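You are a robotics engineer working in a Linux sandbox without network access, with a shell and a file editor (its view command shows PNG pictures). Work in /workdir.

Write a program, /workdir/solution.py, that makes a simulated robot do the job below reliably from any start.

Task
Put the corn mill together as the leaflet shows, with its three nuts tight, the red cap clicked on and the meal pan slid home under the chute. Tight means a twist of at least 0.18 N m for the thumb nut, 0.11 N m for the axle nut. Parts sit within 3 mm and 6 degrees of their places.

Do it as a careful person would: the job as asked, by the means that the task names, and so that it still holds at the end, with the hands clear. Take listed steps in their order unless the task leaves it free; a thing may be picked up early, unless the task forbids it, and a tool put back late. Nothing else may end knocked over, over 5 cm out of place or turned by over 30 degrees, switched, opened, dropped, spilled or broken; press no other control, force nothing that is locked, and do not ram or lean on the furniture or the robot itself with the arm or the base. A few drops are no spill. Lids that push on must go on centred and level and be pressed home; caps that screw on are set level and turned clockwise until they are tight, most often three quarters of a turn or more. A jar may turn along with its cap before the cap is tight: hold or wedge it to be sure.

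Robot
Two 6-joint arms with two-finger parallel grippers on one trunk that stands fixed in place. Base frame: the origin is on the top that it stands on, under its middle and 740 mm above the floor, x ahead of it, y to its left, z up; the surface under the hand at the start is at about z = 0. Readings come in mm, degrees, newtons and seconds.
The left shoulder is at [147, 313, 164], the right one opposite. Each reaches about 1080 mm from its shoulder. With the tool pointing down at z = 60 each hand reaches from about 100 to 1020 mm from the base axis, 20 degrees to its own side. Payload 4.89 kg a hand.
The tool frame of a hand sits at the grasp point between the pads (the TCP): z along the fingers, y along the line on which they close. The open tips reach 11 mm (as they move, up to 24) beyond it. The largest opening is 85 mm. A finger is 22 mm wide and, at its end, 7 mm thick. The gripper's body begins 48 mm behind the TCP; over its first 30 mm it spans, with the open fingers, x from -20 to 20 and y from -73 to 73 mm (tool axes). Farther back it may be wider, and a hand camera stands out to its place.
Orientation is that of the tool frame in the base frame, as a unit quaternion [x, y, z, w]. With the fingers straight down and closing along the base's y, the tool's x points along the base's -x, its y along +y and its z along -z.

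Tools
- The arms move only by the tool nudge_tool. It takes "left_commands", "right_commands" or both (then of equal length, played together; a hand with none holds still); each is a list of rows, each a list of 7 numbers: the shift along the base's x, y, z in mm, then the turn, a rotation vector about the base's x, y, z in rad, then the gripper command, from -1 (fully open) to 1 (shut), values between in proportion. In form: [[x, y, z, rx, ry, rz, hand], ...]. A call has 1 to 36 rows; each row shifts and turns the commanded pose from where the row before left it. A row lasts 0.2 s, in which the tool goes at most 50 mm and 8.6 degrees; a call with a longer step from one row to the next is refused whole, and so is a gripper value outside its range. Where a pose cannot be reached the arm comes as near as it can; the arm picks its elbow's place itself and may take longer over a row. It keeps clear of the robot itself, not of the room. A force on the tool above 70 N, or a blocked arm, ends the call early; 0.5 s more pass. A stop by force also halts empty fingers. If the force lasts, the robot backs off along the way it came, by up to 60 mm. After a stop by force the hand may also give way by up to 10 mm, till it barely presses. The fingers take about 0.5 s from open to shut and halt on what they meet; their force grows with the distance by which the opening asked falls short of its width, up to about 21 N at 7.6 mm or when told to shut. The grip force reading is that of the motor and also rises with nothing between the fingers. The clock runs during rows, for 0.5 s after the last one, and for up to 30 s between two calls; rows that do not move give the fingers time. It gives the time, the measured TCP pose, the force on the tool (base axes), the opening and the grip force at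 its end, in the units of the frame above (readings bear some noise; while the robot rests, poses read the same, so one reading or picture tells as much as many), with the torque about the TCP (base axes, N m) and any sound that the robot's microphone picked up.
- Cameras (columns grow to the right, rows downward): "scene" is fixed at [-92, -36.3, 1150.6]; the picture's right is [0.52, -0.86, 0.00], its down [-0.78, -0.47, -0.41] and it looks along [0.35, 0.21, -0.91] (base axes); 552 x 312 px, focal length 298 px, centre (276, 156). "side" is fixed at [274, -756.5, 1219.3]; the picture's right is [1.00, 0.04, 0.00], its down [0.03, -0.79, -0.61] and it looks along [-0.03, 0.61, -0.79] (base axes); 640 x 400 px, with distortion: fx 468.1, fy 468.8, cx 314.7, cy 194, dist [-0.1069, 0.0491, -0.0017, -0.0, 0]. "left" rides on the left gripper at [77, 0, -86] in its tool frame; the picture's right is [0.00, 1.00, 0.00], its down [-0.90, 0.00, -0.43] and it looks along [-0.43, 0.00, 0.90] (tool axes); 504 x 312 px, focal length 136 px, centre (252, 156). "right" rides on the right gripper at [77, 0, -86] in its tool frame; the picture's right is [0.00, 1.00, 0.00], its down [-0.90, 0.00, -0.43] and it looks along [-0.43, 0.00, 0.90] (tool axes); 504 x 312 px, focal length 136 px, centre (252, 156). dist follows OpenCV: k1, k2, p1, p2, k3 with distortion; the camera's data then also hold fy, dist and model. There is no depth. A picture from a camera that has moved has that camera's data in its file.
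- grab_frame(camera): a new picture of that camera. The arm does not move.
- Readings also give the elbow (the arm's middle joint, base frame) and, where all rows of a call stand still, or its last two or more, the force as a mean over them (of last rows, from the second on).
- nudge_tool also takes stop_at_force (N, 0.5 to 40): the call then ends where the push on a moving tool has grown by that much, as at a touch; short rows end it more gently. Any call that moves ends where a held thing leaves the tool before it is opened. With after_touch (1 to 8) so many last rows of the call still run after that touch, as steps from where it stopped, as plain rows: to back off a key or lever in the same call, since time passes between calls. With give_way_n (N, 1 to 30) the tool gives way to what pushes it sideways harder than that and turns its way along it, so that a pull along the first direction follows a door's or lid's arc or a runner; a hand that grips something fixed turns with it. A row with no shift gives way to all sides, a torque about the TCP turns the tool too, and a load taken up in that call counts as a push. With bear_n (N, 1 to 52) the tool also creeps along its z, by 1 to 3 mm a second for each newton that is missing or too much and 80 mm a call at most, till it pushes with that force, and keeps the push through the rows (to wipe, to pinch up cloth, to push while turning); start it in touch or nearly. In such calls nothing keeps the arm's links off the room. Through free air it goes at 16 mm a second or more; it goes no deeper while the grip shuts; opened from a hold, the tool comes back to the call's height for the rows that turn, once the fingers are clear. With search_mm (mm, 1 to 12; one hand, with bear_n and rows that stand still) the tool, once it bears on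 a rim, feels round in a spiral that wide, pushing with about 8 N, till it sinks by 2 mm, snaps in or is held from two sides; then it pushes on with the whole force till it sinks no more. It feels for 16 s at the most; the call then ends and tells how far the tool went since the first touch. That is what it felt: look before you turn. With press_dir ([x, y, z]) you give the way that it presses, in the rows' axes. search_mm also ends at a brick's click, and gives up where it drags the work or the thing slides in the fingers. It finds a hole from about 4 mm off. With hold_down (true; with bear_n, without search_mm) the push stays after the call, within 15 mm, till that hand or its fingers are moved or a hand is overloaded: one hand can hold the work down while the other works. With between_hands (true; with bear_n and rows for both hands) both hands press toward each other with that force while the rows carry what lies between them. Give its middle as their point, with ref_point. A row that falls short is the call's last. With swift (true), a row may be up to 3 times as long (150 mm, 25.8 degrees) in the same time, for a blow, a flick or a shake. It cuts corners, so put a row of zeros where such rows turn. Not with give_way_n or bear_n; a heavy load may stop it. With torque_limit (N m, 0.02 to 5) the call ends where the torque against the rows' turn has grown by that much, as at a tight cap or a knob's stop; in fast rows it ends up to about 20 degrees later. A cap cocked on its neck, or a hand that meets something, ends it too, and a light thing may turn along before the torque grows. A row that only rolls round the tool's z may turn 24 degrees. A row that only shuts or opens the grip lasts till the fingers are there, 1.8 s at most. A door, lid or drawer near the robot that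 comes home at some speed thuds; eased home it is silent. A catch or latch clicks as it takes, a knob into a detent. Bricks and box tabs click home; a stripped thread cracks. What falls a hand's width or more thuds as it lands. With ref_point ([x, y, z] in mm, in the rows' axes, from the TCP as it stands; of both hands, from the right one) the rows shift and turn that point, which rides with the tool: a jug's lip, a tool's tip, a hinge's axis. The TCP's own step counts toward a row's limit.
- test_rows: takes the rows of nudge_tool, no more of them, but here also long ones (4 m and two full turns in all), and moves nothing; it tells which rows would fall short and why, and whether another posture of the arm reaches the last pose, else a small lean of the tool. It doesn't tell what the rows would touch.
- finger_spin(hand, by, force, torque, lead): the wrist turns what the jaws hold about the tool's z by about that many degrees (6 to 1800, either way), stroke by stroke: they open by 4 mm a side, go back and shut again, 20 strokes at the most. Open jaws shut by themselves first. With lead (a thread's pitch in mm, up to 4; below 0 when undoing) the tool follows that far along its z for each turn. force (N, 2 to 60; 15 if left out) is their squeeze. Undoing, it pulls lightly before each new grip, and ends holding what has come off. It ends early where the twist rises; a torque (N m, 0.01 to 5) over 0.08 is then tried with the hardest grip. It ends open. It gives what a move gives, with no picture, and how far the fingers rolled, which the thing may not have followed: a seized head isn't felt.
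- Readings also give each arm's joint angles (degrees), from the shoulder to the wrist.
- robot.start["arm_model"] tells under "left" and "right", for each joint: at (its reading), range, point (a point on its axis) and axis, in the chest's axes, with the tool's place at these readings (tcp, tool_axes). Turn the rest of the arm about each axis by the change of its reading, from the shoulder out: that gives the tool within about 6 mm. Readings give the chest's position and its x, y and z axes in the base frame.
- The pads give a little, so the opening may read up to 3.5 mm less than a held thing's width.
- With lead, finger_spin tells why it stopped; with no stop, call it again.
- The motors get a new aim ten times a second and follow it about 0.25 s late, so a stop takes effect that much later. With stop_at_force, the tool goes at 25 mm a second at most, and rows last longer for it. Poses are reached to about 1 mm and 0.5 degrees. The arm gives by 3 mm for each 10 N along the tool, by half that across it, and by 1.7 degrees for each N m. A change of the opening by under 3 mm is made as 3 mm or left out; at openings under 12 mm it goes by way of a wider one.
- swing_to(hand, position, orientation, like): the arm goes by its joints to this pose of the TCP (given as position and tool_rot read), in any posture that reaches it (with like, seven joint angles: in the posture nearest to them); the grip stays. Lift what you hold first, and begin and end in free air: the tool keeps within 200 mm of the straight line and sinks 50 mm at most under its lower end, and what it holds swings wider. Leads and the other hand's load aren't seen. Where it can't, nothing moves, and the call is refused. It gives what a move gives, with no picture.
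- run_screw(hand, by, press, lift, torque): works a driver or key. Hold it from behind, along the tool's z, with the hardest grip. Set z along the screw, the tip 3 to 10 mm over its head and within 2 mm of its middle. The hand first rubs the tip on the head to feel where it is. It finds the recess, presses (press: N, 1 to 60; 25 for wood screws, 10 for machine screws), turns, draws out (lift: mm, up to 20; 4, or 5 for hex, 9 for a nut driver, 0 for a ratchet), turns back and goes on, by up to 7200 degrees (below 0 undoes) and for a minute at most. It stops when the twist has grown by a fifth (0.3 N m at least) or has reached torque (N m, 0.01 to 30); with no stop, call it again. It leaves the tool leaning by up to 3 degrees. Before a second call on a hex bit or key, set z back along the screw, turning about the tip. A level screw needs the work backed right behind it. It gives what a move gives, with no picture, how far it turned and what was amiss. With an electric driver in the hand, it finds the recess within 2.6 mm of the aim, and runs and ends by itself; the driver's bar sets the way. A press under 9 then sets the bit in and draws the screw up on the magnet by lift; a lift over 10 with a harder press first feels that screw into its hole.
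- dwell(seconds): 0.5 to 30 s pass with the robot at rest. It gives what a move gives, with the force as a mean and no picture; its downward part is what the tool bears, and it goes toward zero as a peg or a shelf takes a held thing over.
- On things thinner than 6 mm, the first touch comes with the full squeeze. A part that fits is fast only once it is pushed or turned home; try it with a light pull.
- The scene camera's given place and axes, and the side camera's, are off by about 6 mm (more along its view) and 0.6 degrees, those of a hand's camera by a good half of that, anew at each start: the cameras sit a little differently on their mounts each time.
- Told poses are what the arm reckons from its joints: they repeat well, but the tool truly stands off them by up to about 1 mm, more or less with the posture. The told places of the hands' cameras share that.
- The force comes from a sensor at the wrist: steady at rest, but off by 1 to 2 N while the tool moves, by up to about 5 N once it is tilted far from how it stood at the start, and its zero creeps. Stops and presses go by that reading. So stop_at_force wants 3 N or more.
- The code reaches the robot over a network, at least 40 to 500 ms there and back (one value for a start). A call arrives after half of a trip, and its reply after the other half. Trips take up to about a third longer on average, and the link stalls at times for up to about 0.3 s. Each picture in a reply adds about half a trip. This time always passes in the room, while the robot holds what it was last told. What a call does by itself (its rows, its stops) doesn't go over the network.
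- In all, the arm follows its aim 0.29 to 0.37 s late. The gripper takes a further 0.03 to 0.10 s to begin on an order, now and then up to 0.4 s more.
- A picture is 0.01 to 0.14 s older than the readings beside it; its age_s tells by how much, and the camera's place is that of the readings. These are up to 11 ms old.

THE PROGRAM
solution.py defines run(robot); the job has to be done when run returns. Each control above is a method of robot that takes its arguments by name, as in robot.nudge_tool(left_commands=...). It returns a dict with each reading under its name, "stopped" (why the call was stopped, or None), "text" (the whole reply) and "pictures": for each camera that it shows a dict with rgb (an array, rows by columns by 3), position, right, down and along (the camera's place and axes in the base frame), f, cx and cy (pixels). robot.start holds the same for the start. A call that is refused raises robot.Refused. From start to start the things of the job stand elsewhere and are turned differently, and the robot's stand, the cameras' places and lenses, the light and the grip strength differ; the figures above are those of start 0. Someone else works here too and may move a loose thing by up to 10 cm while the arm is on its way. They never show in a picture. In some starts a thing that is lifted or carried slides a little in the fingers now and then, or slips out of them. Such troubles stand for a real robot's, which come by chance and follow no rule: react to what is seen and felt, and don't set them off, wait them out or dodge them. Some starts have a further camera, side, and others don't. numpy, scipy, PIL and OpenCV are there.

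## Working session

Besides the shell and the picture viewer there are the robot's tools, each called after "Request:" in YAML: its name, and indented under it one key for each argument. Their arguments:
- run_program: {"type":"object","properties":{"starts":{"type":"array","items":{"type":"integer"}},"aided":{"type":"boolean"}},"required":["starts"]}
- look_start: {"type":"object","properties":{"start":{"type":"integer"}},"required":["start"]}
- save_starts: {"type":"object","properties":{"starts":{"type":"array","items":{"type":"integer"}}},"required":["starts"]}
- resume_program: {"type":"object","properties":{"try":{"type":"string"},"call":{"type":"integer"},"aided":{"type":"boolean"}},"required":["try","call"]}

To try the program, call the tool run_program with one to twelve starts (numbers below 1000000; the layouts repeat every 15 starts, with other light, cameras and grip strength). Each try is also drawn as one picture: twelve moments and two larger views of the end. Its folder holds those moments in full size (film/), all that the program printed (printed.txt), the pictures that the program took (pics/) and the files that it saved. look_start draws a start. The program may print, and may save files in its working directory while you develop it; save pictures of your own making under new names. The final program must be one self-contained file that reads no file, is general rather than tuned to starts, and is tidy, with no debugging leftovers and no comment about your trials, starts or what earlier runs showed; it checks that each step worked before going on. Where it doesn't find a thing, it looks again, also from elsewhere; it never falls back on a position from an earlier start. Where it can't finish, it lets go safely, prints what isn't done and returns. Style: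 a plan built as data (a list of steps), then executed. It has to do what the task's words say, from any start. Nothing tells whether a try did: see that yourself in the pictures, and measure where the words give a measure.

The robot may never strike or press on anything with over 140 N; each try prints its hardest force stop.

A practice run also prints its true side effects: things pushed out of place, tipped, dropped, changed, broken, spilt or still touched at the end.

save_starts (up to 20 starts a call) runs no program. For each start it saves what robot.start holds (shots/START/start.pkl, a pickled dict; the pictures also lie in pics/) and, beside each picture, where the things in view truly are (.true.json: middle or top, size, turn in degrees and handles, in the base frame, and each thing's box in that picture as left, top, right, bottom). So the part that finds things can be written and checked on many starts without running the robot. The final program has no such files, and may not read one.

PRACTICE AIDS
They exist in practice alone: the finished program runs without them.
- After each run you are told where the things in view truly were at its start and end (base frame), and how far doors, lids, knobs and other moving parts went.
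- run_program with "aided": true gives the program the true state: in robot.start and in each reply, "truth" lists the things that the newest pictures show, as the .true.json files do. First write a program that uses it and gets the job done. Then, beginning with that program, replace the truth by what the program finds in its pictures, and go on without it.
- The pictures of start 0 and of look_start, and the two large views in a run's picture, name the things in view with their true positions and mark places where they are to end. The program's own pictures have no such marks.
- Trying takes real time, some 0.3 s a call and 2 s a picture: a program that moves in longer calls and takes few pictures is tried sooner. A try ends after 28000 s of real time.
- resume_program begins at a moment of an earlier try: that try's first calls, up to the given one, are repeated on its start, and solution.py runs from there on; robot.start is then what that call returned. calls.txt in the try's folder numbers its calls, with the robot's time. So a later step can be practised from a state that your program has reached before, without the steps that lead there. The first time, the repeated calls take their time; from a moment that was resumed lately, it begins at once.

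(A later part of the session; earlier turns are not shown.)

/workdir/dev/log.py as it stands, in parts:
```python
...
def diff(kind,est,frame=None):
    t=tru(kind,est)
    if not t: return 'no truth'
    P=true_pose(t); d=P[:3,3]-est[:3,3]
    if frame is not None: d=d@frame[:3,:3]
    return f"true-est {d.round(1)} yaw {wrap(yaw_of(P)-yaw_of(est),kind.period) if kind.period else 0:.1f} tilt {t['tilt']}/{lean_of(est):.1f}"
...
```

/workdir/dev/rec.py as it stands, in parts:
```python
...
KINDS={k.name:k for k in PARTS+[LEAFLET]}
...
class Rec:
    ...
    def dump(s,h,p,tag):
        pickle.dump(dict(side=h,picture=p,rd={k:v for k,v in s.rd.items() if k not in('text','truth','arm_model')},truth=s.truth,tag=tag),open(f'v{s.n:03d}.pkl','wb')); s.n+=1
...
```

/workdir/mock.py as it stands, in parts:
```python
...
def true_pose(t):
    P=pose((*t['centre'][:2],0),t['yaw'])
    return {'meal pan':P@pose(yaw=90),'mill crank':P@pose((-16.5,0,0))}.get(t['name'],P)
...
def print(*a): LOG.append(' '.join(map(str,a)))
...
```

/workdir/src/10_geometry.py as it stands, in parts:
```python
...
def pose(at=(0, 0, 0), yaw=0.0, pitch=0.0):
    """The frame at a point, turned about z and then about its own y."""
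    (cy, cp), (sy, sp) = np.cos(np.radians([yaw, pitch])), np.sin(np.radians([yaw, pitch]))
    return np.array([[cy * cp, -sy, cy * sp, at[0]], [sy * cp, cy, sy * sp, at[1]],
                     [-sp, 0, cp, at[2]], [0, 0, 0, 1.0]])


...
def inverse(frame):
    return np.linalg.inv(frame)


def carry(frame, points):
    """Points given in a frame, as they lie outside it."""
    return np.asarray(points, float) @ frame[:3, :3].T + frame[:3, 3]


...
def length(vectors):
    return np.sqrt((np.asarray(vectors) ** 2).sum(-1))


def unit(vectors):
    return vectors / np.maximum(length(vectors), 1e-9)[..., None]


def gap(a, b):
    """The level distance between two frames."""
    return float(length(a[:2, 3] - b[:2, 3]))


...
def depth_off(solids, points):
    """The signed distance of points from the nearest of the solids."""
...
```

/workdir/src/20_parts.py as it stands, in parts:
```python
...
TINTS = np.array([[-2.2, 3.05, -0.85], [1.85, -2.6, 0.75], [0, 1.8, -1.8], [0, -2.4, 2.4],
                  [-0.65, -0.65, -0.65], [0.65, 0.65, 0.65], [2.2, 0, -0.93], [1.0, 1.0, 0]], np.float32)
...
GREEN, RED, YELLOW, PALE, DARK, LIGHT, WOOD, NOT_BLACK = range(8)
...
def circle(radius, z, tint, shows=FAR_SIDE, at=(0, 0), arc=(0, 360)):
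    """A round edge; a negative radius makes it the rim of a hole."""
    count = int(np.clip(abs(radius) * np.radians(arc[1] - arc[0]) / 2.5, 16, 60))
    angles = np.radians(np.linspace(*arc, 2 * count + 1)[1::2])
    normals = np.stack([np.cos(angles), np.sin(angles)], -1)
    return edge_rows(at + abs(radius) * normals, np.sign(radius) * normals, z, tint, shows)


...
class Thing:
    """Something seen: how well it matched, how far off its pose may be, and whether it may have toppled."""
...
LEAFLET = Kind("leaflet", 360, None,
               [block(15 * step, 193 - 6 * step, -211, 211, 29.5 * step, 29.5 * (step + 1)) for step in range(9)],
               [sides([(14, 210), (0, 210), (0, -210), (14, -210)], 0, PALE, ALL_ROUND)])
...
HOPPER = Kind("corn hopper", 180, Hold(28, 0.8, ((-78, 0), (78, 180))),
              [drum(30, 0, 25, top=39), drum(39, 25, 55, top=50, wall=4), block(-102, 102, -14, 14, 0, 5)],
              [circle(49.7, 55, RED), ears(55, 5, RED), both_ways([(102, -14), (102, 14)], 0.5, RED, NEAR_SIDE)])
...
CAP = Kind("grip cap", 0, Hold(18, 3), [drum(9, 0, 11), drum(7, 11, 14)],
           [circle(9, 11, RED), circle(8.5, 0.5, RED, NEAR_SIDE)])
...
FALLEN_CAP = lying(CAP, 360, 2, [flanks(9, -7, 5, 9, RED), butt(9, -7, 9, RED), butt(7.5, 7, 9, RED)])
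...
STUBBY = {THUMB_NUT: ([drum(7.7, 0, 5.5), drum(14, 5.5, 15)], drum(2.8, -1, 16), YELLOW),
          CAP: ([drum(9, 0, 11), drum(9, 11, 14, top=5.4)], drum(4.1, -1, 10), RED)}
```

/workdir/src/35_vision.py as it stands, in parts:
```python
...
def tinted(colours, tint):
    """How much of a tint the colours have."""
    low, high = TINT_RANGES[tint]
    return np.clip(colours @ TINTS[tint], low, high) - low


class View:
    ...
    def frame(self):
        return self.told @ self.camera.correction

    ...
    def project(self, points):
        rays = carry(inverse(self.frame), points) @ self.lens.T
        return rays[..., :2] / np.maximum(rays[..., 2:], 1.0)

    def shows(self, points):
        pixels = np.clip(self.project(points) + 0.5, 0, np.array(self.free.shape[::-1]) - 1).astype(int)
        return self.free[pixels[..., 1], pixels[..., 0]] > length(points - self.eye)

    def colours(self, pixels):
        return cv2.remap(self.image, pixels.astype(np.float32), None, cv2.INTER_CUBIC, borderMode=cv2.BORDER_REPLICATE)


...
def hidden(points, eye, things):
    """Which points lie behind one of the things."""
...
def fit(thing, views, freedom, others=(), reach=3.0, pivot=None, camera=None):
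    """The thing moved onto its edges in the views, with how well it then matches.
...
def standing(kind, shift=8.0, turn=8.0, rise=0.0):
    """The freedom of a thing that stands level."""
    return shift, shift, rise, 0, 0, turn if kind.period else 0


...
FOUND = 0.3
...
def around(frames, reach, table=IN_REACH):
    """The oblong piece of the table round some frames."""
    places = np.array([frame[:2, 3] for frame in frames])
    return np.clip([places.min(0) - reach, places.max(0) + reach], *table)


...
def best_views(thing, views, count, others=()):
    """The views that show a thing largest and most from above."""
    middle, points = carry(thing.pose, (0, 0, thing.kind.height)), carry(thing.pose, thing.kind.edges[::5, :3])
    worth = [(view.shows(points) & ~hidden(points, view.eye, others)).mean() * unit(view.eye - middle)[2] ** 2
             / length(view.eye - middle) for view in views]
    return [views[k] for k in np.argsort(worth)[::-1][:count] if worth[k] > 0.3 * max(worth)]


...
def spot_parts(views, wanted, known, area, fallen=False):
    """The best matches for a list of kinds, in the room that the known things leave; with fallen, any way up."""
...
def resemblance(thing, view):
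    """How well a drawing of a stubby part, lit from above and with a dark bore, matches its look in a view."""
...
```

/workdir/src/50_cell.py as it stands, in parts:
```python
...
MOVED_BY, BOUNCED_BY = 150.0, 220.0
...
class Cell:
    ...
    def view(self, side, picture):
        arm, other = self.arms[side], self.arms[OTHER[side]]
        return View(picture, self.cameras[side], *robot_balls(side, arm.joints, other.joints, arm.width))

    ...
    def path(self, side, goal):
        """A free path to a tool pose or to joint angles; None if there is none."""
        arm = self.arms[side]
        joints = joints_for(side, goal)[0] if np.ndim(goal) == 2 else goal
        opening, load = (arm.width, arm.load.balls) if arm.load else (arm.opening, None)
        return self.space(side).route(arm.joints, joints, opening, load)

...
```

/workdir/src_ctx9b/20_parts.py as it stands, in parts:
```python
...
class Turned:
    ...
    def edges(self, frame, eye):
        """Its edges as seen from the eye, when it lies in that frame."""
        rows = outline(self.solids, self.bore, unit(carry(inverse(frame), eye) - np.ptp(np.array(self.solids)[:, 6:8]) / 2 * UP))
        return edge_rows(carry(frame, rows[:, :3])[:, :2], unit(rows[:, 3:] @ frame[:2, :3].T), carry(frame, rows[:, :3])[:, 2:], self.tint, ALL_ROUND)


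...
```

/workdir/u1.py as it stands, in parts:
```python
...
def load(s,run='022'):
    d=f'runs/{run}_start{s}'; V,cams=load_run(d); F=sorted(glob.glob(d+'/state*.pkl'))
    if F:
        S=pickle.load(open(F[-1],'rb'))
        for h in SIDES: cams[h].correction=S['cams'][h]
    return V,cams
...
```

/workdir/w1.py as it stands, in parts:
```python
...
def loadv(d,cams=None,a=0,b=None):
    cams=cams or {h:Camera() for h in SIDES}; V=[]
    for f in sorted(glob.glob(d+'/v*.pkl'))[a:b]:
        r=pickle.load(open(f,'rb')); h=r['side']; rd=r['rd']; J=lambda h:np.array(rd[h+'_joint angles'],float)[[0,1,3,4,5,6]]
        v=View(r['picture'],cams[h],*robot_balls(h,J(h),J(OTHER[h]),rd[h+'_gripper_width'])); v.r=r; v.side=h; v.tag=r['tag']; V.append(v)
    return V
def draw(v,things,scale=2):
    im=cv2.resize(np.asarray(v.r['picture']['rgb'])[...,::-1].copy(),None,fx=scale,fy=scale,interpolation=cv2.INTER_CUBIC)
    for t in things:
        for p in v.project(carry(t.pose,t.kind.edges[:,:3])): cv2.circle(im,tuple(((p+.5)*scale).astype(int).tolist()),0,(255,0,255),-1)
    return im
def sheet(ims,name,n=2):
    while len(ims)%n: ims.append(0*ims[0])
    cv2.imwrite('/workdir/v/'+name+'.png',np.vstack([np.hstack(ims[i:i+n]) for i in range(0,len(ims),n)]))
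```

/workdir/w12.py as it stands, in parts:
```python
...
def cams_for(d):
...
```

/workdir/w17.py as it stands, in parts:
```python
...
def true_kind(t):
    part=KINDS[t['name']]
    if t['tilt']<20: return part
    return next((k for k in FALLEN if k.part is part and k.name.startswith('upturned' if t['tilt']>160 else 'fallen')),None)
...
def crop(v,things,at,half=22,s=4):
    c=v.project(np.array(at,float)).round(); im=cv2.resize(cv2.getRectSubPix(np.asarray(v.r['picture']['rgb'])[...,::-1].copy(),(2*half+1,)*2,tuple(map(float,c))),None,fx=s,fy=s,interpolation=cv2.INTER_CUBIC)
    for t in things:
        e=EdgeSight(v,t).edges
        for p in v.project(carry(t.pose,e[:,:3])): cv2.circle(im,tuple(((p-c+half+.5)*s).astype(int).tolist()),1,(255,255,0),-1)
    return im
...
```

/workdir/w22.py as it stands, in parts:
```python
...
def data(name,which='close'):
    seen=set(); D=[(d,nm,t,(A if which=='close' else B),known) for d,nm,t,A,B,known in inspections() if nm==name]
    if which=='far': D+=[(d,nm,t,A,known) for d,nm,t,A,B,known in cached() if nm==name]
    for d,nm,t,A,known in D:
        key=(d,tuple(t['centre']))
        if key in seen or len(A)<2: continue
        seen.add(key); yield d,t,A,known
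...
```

```bash
cd /workdir && cat > w27.py <<'E'
exec(open('w22.py').read().split("SHAPES=")[0]); exec("def data"+open('w22.py').read().split("def data")[1].split("if __name__")[0])
D=[]
for d,t,A,known in data('grip cap'):
    K=true_kind(t); P=pose((*t['centre'][:2],0))
    if K is None or t['centre'][2]>12: continue
    S=best_views(Thing(CAP,P),A,4,known); hop=min([gap(k.pose,P) for k in known if k.kind is HOPPER]+[999])
    if not S: continue
    D.append((d,t,K.name,S,hop))
pickle.dump(D,open('/tmp/caps.pkl','wb')); ims=[]
for d,t,name,S,hop in D:
    if name.startswith('upt') or hop<100: continue
    P=pose((*t['centre'][:2],0)); up=np.array([resemblance(Thing(CAP,P),v) for v in S]); L={y:np.array([resemblance(Thing(FALLEN_CAP,P@pose(yaw=y)),v) for v in S]) for y in range(0,360,15)}
    y=max(L,key=lambda y:L[y].mean()); diff=(L[y]-up)*100
    print(d[-10:],name[:4],'%.3f'%up.mean(),'%.1f'%diff.mean(),diff.round(1),[round(np.degrees(np.arcsin(unit(v.eye-P[:3,3])[2]))) for v in S],[round(length(v.eye-P[:3,3])) for v in S])
    if name.startswith('fall') or diff.mean()>0: ims+=[crop(v,[],t['centre'],14,5) for v in (S*4)[:4]]
sheet(ims,'w27',8)
E
python w27.py
```

```text
33_start61 grip 0.976 -0.9 [-1.8 -0.5 -0.3 -0.9] [63, 62, 66, 66] [171, 172, 198, 199]
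33_start61 grip 0.982 -0.9 [-0.4 -0.6 -0.1 -2.5] [63, 62, 67, 66] [171, 171, 197, 198]
33_start61 grip 0.977 -1.1 [-0.1 -1.3 -0.5 -2.5] [63, 62, 67, 66] [170, 173, 198, 199]
33_start62 grip 0.972 -0.3 [-0.1  0.1 -0.5 -0.6] [63, 46, 46, 45] [164, 155, 156, 158]
33_start62 grip 0.974 -0.5 [ 0.5 -2.7  0.6 -0.2] [63, 63, 47, 46] [165, 165, 156, 157]
33_start62 grip 0.968 -1.3 [-3.1 -2.2  0.1  0.1] [63, 47, 46, 46] [166, 156, 156, 158]
33_start64 grip 0.973 -0.7 [-0.7 -1.9 -0.2 -0. ] [63, 47, 47, 47] [174, 164, 165, 165]
33_start64 grip 0.968 -0.8 [-0.3 -2.6 -0.4  0. ] [64, 48, 47, 46] [174, 162, 166, 166]
33_start64 grip 0.972 -0.5 [ 0.3 -0.2 -1.7 -0.3] [64, 48, 48, 47] [173, 164, 165, 165]
33_start66 grip 0.973 -0.6 [ 0.2 -0.5 -2.7  0.5] [62, 45, 45, 45] [168, 159, 159, 159]
33_start66 grip 0.971 -0.9 [-0.3 -0.2 -3.3  0.2] [62, 62, 45, 45] [168, 168, 159, 160]
33_start66 grip 0.972 -0.4 [ 0.2  0.6  0.4 -2.8] [63, 62, 46, 44] [167, 168, 157, 162]
33_start66 grip 0.972 -0.5 [-1.3  0.9 -2.4  1. ] [62, 62, 45, 45] [168, 168, 159, 159]
33_start66 fall 0.956 0.9 [0.5 1.5 1.2 0.4] [62, 46, 46, 45] [168, 158, 159, 160]
33_start66 fall 0.948 1.5 [-0.1  1.2  1.8  2.9] [62, 46, 46, 45] [169, 160, 161, 162]
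33_start66 grip 0.967 -0.3 [ 0.4 -1.8  1.3 -1.1] [62, 45, 45, 45] [168, 159, 159, 160]
33_start67 grip 0.968 0.1 [-1.6  0.6  0.3  1.2] [89, 60, 65, 43] [189, 164, 191, 156]
33_start67 grip 0.963 -0.3 [ 0.4 -1.9 -0.6  0.7] [63, 47, 47, 47] [173, 164, 163, 164]
33_start67 grip 0.969 -0.5 [-1.9 -0.  -0.  -0.1] [64, 63, 47, 46] [172, 173, 163, 165]
33_start67 fall 0.945 2.2 [1.9 2.7 2.7 1.4] [47, 47, 47, 46] [163, 163, 164, 164]
33_start67 grip 0.969 -1.4 [-0.5  0.4 -3.2 -2.5] [47, 47, 47, 46] [163, 163, 163, 163]
34_start70 grip 0.966 -1.0 [-2.  -2.5  0.3  0.2] [90, 90, 46, 77] [185, 185, 156, 336]
34_start71 grip 0.977 -0.6 [-0.7 -1.5 -0.2 -0.1] [62, 48, 48, 47] [167, 163, 164, 166]
34_start71 fall 0.960 1.3 [0.8 1.  2.4 1.2] [64, 63, 48, 47] [165, 166, 165, 166]
34_start71 grip 0.976 -1.0 [-0.5 -0.  -0.5 -2.9] [63, 63, 48, 48] [166, 166, 165, 165]
34_start71 grip 0.969 -0.1 [-0.4  1.3  0.  -1.4] [63, 48, 48, 47] [166, 162, 164, 165]
34_start72 grip 0.978 0.1 [-0.4  0.5 -0.   0.2] [79, 78, 51, 51] [326, 327, 327, 327]
34_start72 grip 0.975 -1.1 [-2.3 -1.8 -0.9  0.5] [88, 88, 73, 47] [194, 194, 264, 165]
34_start72 grip 0.971 -1.5 [-2.3 -2.  -1.6  0. ] [88, 88, 73, 47] [194, 194, 265, 166]
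34_start73 grip 0.969 -1.2 [ 0.  -4.   0.3 -1.1] [48, 47, 47, 46] [166, 168, 169, 170]
34_start73 fall 0.944 2.0 [1.4 3.3 2.3 1.1] [63, 47, 47, 47] [169, 167, 167, 168]
34_start73 grip 0.965 -0.4 [ 0.2  0.6 -0.5 -2. ] [63, 48, 47, 47] [170, 167, 168, 169]
34_start73 grip 0.966 -0.0 [-0.6 -0.   0.5  0. ] [63, 62, 47, 46] [169, 171, 169, 170]
34_start74 grip 0.970 -0.4 [-1.5 -0.   0.1  0. ] [88, 67, 47, 47] [186, 186, 157, 157]
34_start74 fall 0.950 1.2 [-0.5  1.   1.1  3.2] [63, 62, 47, 47] [158, 158, 157, 157]
34_start74 fall 0.957 0.9 [0.9 0.1 1.5 0.9] [63, 62, 61, 47] [155, 158, 158, 154]
34_start74 grip 0.952 1.2 [-0.6  4.1  0.6  0.9] [63, 63, 67, 47] [158, 159, 186, 156]
34_start74 fall 0.956 0.4 [ 0.7  0.8  1.2 -0.9] [63, 63, 48, 46] [156, 157, 155, 157]
34_start75 grip 0.978 -0.0 [ 0.5 -0.5 -0. ] [64, 68, 48] [166, 194, 164]
34_start75 grip 0.895 1.4 [-0.  -0.3  0.6  5.5] [64, 68, 49, 63] [165, 192, 162, 165]
34_start75 fall 0.949 1.1 [-1.2  1.6  1.3  2.6] [62, 46, 45, 45] [161, 159, 161, 162]
34_start75 grip 0.960 -1.1 [-0.6 -1.2 -3.1  0.5] [61, 46, 46, 45] [162, 160, 161, 161]
34_start76 grip 0.975 -0.9 [ 0.  -1.9  0.6 -2.4] [63, 62, 67, 66] [167, 168, 194, 194]
34_start76 grip 0.980 -1.5 [-2.1 -0.9 -2.2 -1. ] [63, 62, 67, 67] [167, 167, 194, 194]
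34_start76 grip 0.974 -0.9 [-0.1 -1.8 -2.1  0.3] [62, 62, 67, 66] [167, 167, 195, 195]
34_start77 fall 0.961 1.7 [1.4 1.5 1.9 2.1] [63, 63, 48, 47] [164, 164, 162, 165]
34_start77 fall 0.962 0.5 [ 0.8  0.9 -0.2  0.5] [63, 63, 62, 47] [163, 163, 165, 162]
34_start78 fall 0.945 2.2 [1.1 3.1 2.6 2.1] [64, 48, 48, 48] [164, 163, 163, 165]
34_start78 grip 0.965 -0.9 [-0.7 -0.4 -0.1 -2.5] [64, 63, 48, 48] [164, 165, 163, 164]
34_start78 grip 0.970 -0.9 [ 0.4 -1.  -2.4 -0.5] [64, 63, 49, 48] [165, 167, 163, 165]
34_start78 grip 0.968 -0.6 [ 0.5  0.4 -0.9 -2.3] [63, 48, 48, 48] [166, 164, 164, 164]
34_start79 fall 0.956 0.8 [-0.5 -1.   3.3  1.5] [62, 62, 47, 47] [174, 174, 171, 172]
34_start79 fall 0.972 0.5 [0.8 0.3 0.  0.9] [66, 66, 66, 47] [200, 201, 200, 172]
34_start79 grip 0.975 -0.1 [ 0.1 -1.3  0.1  0.7] [62, 62, 66, 47] [173, 174, 200, 172]
```

View /workdir/v/w27.png

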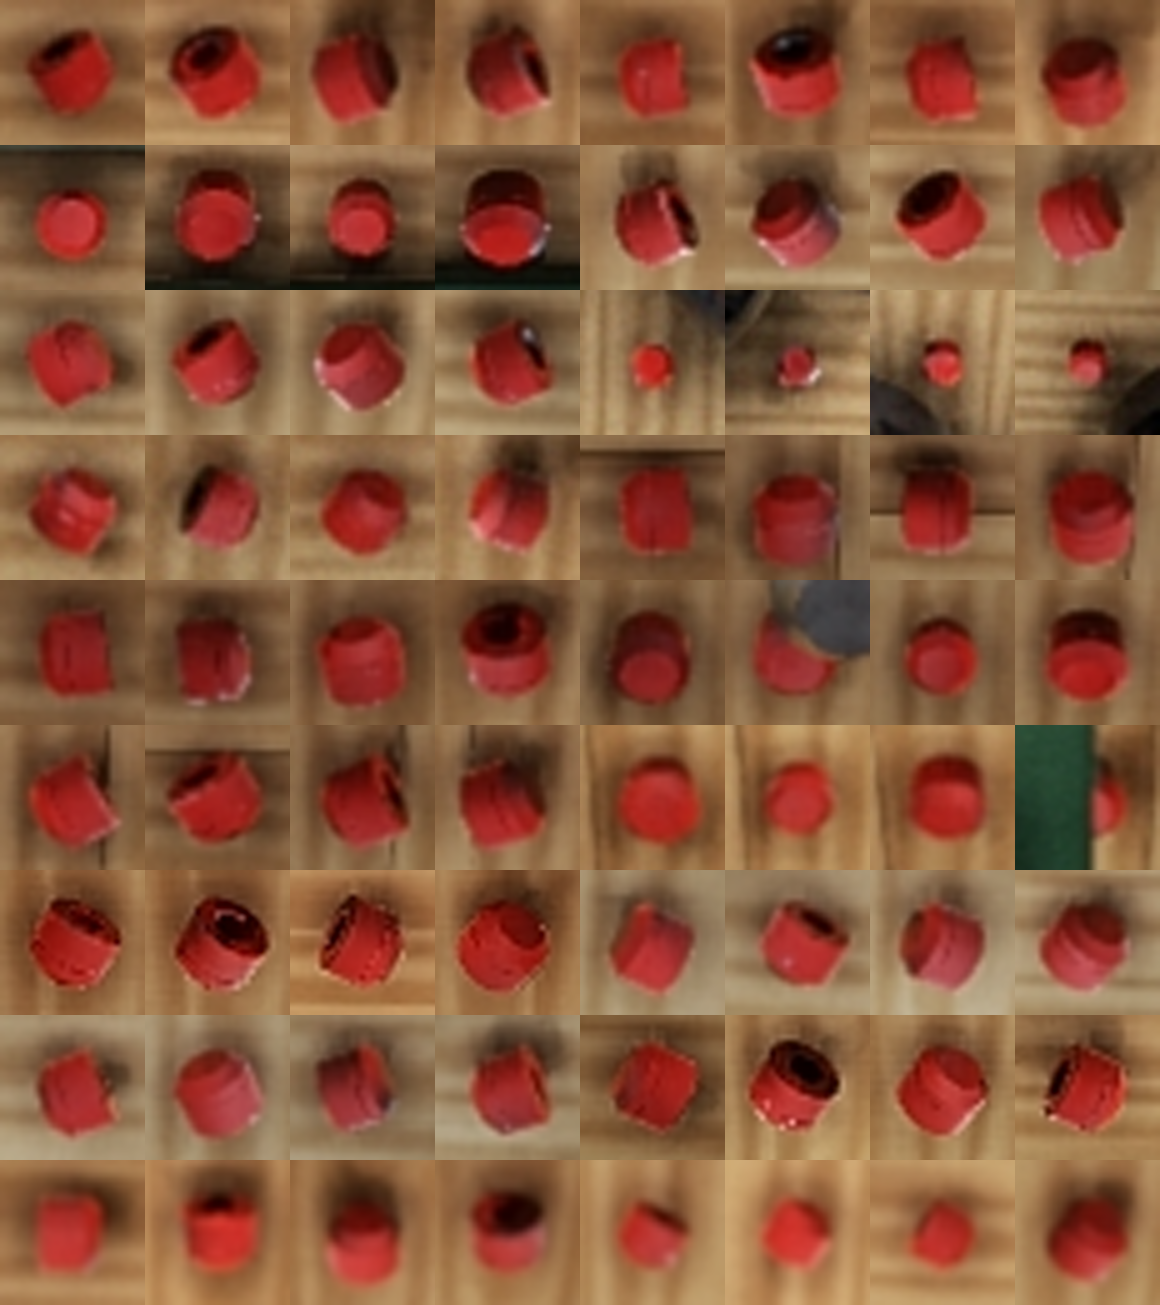

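```bash
cd /workdir && cat > w28.py <<'E'
exec(open('w1.py').read())
D=[x for x in pickle.load(open('/tmp/caps.pkl','rb')) if x[4]>100 and not x[2].startswith('upt')]
def parts(thing,view):
    solids,bore,tint=STUBBY[CAP]; frame=thing.pose@thing.kind.upright
    middle,half=carry(frame,(0,0,7)),16; way=unit(middle-view.eye); aside=unit(np.cross(way,view.frame[:3,1]))
    screen=middle+np.mgrid[-half:half+1,-half:half+1].T@[aside,np.cross(way,aside)]; inner=screen[3:-3,3:-3,None]
    rays=carry(inverse(frame),inner+unit(inner-view.eye)*np.arange(-13,13,.7)[:,None]); depth=depth_off(solids,rays)
    hits=np.take_along_axis(rays,np.maximum(depth,0).argmin(-1)[...,None,None],2)[:,:,0]
    up=depth_off(solids,hits+frame[2,:3]/2)-depth_off(solids,hits-frame[2,:3]/2); cover=np.clip(.5-depth.min(-1),0,1)
    return view.colours(view.project(screen)),cover,up,depth_off([bore],hits)>0,length(middle-view.eye)/view.lens[0,0]
R=[]
for d,t,name,S,hop in D:
    P=pose((*t['centre'][:2],0)); ring=carry(P,circle(15,9,0)[:,:3])
    ok=[v for v in S if v.shows(ring).all() and resemblance(Thing(CAP,P),v)>.85]
    H=[Thing(CAP,P)]+[Thing(FALLEN_CAP,P@pose(yaw=y)) for y in range(0,360,15)]
    R.append((d[-10:],name[:4],[[[np.float32(x) for x in parts(h,v)] for v in ok] for h in H],t))
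    if len(ok)<len(S): print(d[-10:],name[:4],len(S),len(ok))
pickle.dump(R,open('/tmp/capparts.pkl','wb'))
E
cat > w29.py <<'E'
exec(open('w1.py').read())
R=[r for r in pickle.load(open('/tmp/capparts.pkl','rb')) if r[2][0]]; lab=np.array([r[1]=='fall' for r in R])
def score(img,draw,blur):
    return np.array([[np.mean([cv2.matchTemplate(img(c).astype(np.float32),cv2.GaussianBlur(draw(cov,up,solid).astype(np.float32),(0,0),blur*float(px)),cv2.TM_CCOEFF_NORMED).max() for c,cov,up,solid,px in hv]) for hv in r[2]] for r in R])
def rep(n,s):
    m=(s[:,1:].max(1)-s[:,0])*100; a,b=m[~lab],m[lab]
    print(f"{n:28s} up {a.mean():.2f}±{a.std():.2f} max {np.sort(a)[-3:]}  lying {b.mean():.2f}±{b.std():.2f} min {np.sort(b)[:3]}  d' {(b.mean()-a.mean())/np.sqrt((a.var()+b.var())/2):.1f} ncc {s.max(1).mean():.3f}",flush=True)
raw=lambda c:tinted(c,RED); pure=lambda c:(c@TINTS[RED])/(c.max(-1)+.05); ng=lambda c:-c[...,1]; ngc=lambda c:-np.minimum(c[...,1],.6); red=lambda c:c[...,0]
ratio=lambda c:np.clip(1-c[...,1]/(c[...,0]+.05),0,1)
shade=lambda cov,up,s:cov*s*(1+up); cover=lambda cov,up,s:cov
S={}
for n,i,dr,b in [('raw',raw,shade,1.45),('raw1.1',raw,shade,1.1),('pure',pure,cover,1.2),('pure.8',pure,cover,.8),('ratio',ratio,cover,1.0),('green',ng,cover,.9),('greenclip',ngc,cover,.8),
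    ('raw lit',lambda c:np.maximum(raw(c),0)**2,lambda cov,up,s:(cov*s*(1+up))**2,1.45),('red',red,lambda cov,up,s:1-cov+cov*s*(.5+.5*up),.9)]:
    S[n]=score(i,dr,b); rep(n,S[n])
for a,b in [('raw','pure'),('raw','pure.8'),('raw','ratio'),('raw','greenclip'),('raw1.1','pure.8'),('raw','red')]: rep(a+'+'+b,(S[a]+S[b])/2)
E
python w28.py && python w29.py
```

```text
34_start70 grip 4 3
34_start72 grip 4 3
34_start75 grip 4 3
raw                          up -0.77±0.63 max [0.15 0.45 1.36]  lying 1.66±0.67 min [0.67 0.77 0.87]  d' 3.7 ncc 0.964
raw1.1                       up -0.89±0.75 max [0.29 0.35 1.48]  lying 1.83±0.75 min [0.79 0.91 1.02]  d' 3.6 ncc 0.964
pure                         up -0.80±0.57 max [0.06 0.1  0.2 ]  lying 1.62±0.39 min [0.9  1.08 1.18]  d' 4.9 ncc 0.977
pure.8                       up -1.00±0.65 max [-0.09 -0.08  0.05]  lying 1.92±0.47 min [1.02 1.34 1.46]  d' 5.1 ncc 0.973
ratio                        up -1.10±0.66 max [-0.1  -0.04  0.13]  lying 1.29±0.63 min [-0.33  0.51  0.89]  d' 3.7 ncc 0.955
green                        up -1.29±1.96 max [1.12 1.77 5.33]  lying -0.11±0.59 min [-1.45 -0.64 -0.62]  d' 0.8 ncc 0.846
greenclip                    up -0.74±1.86 max [1.78 2.08 4.89]  lying 1.18±0.57 min [-0.1   0.3   0.43]  d' 1.4 ncc 0.845
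raw lit                      up -0.52±0.79 max [0.6  0.75 1.4 ]  lying 1.67±0.82 min [0.42 0.43 0.92]  d' 2.7 ncc 0.949
red                          up -10.42±3.49 max [-5.71 -3.77 -1.  ]  lying -2.64±3.16 min [-7.65 -6.59 -5.95]  d' 2.3 ncc 0.645
raw+pure                     up -0.88±0.52 max [-0.07  0.26  0.6 ]  lying 1.62±0.47 min [0.9  0.93 1.  ]  d' 5.1 ncc 0.970
raw+pure.8                   up -0.98±0.54 max [-0.13  0.18  0.51]  lying 1.78±0.50 min [1.02 1.07 1.11]  d' 5.3 ncc 0.968
raw+ratio                    up -1.09±0.58 max [-0.04  0.12  0.74]  lying 1.45±0.59 min [0.35 0.69 0.73]  d' 4.4 ncc 0.959
raw+greenclip                up -1.12±1.14 max [0.37 0.6  2.47]  lying 1.19±0.67 min [-0.14  0.17  0.44]  d' 2.5 ncc 0.903
raw1.1+pure.8                up -1.06±0.59 max [-0.13  0.13  0.57]  lying 1.86±0.54 min [1.11 1.11 1.12]  d' 5.1 ncc 0.968
raw+red                      up -6.56±1.99 max [-2.87 -2.42 -2.07]  lying -0.67±1.50 min [-3.01 -2.54 -2.32]  d' 3.3 ncc 0.802
```

```bash
cd /workdir && grep -n 'share' src_ctx6/*.py src_ctx7a/*.py src_ctx8a/*.py | grep -v 'geometry\|30_arm' | cut -c1-220; grep -h 'has been moved\|no longer where' runs/03[01]*/printed.txt runs/02[5-9]*/log.txt 2>/dev/null | sed 's/^\[[0-9]*\] //' | sort | uniq -c | sort -rn | head -20
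```

```text
src_ctx6/35_vision.py:84:        self.view, self.edges, self.share = view, edges[showing], showing.mean()
src_ctx6/35_vision.py:244:    """Whether two things would have to share room."""
src_ctx6/50_cell.py:222:            if thing is not target and (gap(thing.pose, target.pose) > 220 or EdgeSight(view, thing, others).share < 0.9):
src_ctx7a/35_vision.py:84:        self.view, self.edges, self.share = view, edges[showing], showing.mean()
src_ctx7a/35_vision.py:244:    """Whether two things would have to share room."""
src_ctx7a/50_cell.py:235:            if thing is not target and (gap(thing.pose, target.pose) > 220 or EdgeSight(view, thing, others).share < 0.9):
src_ctx8a/35_vision.py:84:        self.view, self.edges, self.share = view, edges[showing], showing.mean()
src_ctx8a/35_vision.py:244:    """Whether two things would have to share room."""
src_ctx8a/50_cell.py:235:            if thing is not target and (gap(thing.pose, target.pose) > 220 or EdgeSight(view, thing, others).share < 0.9):
     13 crank grip: the crank grip has been moved
      2 !! square drive sleeve: the square drive sleeve is no longer where it was
      1 crank grip: the crank grip is no longer where it was
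      1 burr ring: the burr ring has been moved
      1 !! square drive sleeve the square drive sleeve is no longer where it was
      1 !! mill crank: the mill crank has been moved
      1 !! mill crank the mill crank has been moved
      1 !! meal pan: the meal pan has been moved
      1 !! corn hopper the corn hopper has been moved
      1 !! cone burr: the cone burr has been moved
```

```bash
cd /workdir && grep -h -i 'cone' runs/034_start74/log.txt | grep -v SURVEY | cut -c1-150; cat > w30.py <<'E'
exec(open('w19.py').read().split("if __name__=='__main__':\n    ims=[]; seen")[0])
import collections
C=collections.defaultdict(list)
for d in sorted(glob.glob('runs/034*'))[::2]+sorted(glob.glob('runs/033*'))[::2]:
    if not os.path.isdir(d): continue
    cams,mill=cams_for(d); n=0
    for k,f in enumerate(sorted(glob.glob(d+'/v*.pkl'))):
        r=pickle.load(open(f,'rb'))
        if not r['tag'].startswith('pick') or not 145<r['rd'][r['side']+'_position'][2]<155 or r['rd'][r['side']+'_gripper_width']<30: continue
        n+=1
        if n%2: continue
        v=loadv(d,cams,k,k+1)[0]; tcp=pose(r['rd'][r['side']+'_position'])
        T=[mill]+[Thing(KINDS[t['name']],true_pose(t)) for t in r['truth'] if t['name'] in KINDS and t['tilt']<5 and t['foot_top_z'][0]<2]
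        for t in T[1:]:
            if t.kind is LEAFLET or not 30<gap(t.pose,tcp)<220: continue
            O=[o for o in T if o is not t]; pts=carry(t.pose,t.kind.edges[:,:3])
            if not v.shows(pts).all() or hidden(pts,v.eye,O).any(): continue
            s=fit(t,[v],standing(t.kind),O); jump=0
            if s.match<=FOUND:
                f=spot_parts([v],[t.kind],O,around([t.pose],MOVED_BY+t.kind.radius)); jump=gap(f[0].pose,t.pose) if f else 0
            C[t.kind.name].append((s.match,gap(s.pose,t.pose),jump))
for k,L in C.items(): L=np.array(L); print(k,len(L),'match',np.sort(L[:,0])[:3],'err',np.sort(L[:,1])[-2:],'jumps',L[L[:,2]>5,2])
E
time python w30.py
```

```text
[1251] PICK cone burr [445.  17.] left lean 0 worth 14.6 park 10 call 513
[1272]   set down cone burr [450. -40.] lean 0
meal pan 10 match [0.43 0.55 0.61] err [1.66 2.21] jumps []
thumb nut 34 match [0.06 0.53 0.63] err [3.16 4.42] jumps []
stud spacer 48 match [0.53 0.57 0.61] err [3.38 3.78] jumps []
crank grip 17 match [0.56 0.56 0.62] err [2.25 3.65] jumps []
axle nut 18 match [0.39 0.39 0.44] err [1.74 1.91] jumps []
thrust ring 6 match [0.66 0.67 0.78] err [1.65 3.16] jumps []
feed worm 3 match [0.61 0.74 0.78] err [1.14 2.82] jumps []
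square drive sleeve 8 match [0.43 0.47 0.64] err [1.77 3.39] jumps []
spacing collar 4 match [0.72 0.87 0.92] err [1.64 2.34] jumps []
grip cap 10 match [0.41 0.49 0.5 ] err [2.08 3.08] jumps []
cone burr 7 match [0.57 0.58 0.6 ] err [2.1  2.13] jumps []
mill crank 2 match [0.71 0.8 ] err [0.84 0.88] jumps []
corn hopper 2 match [0.76 0.81] err [0.62 1.02] jumps []
real	0m5.551s
user	0m4.125s
sys	0m0.881s
```

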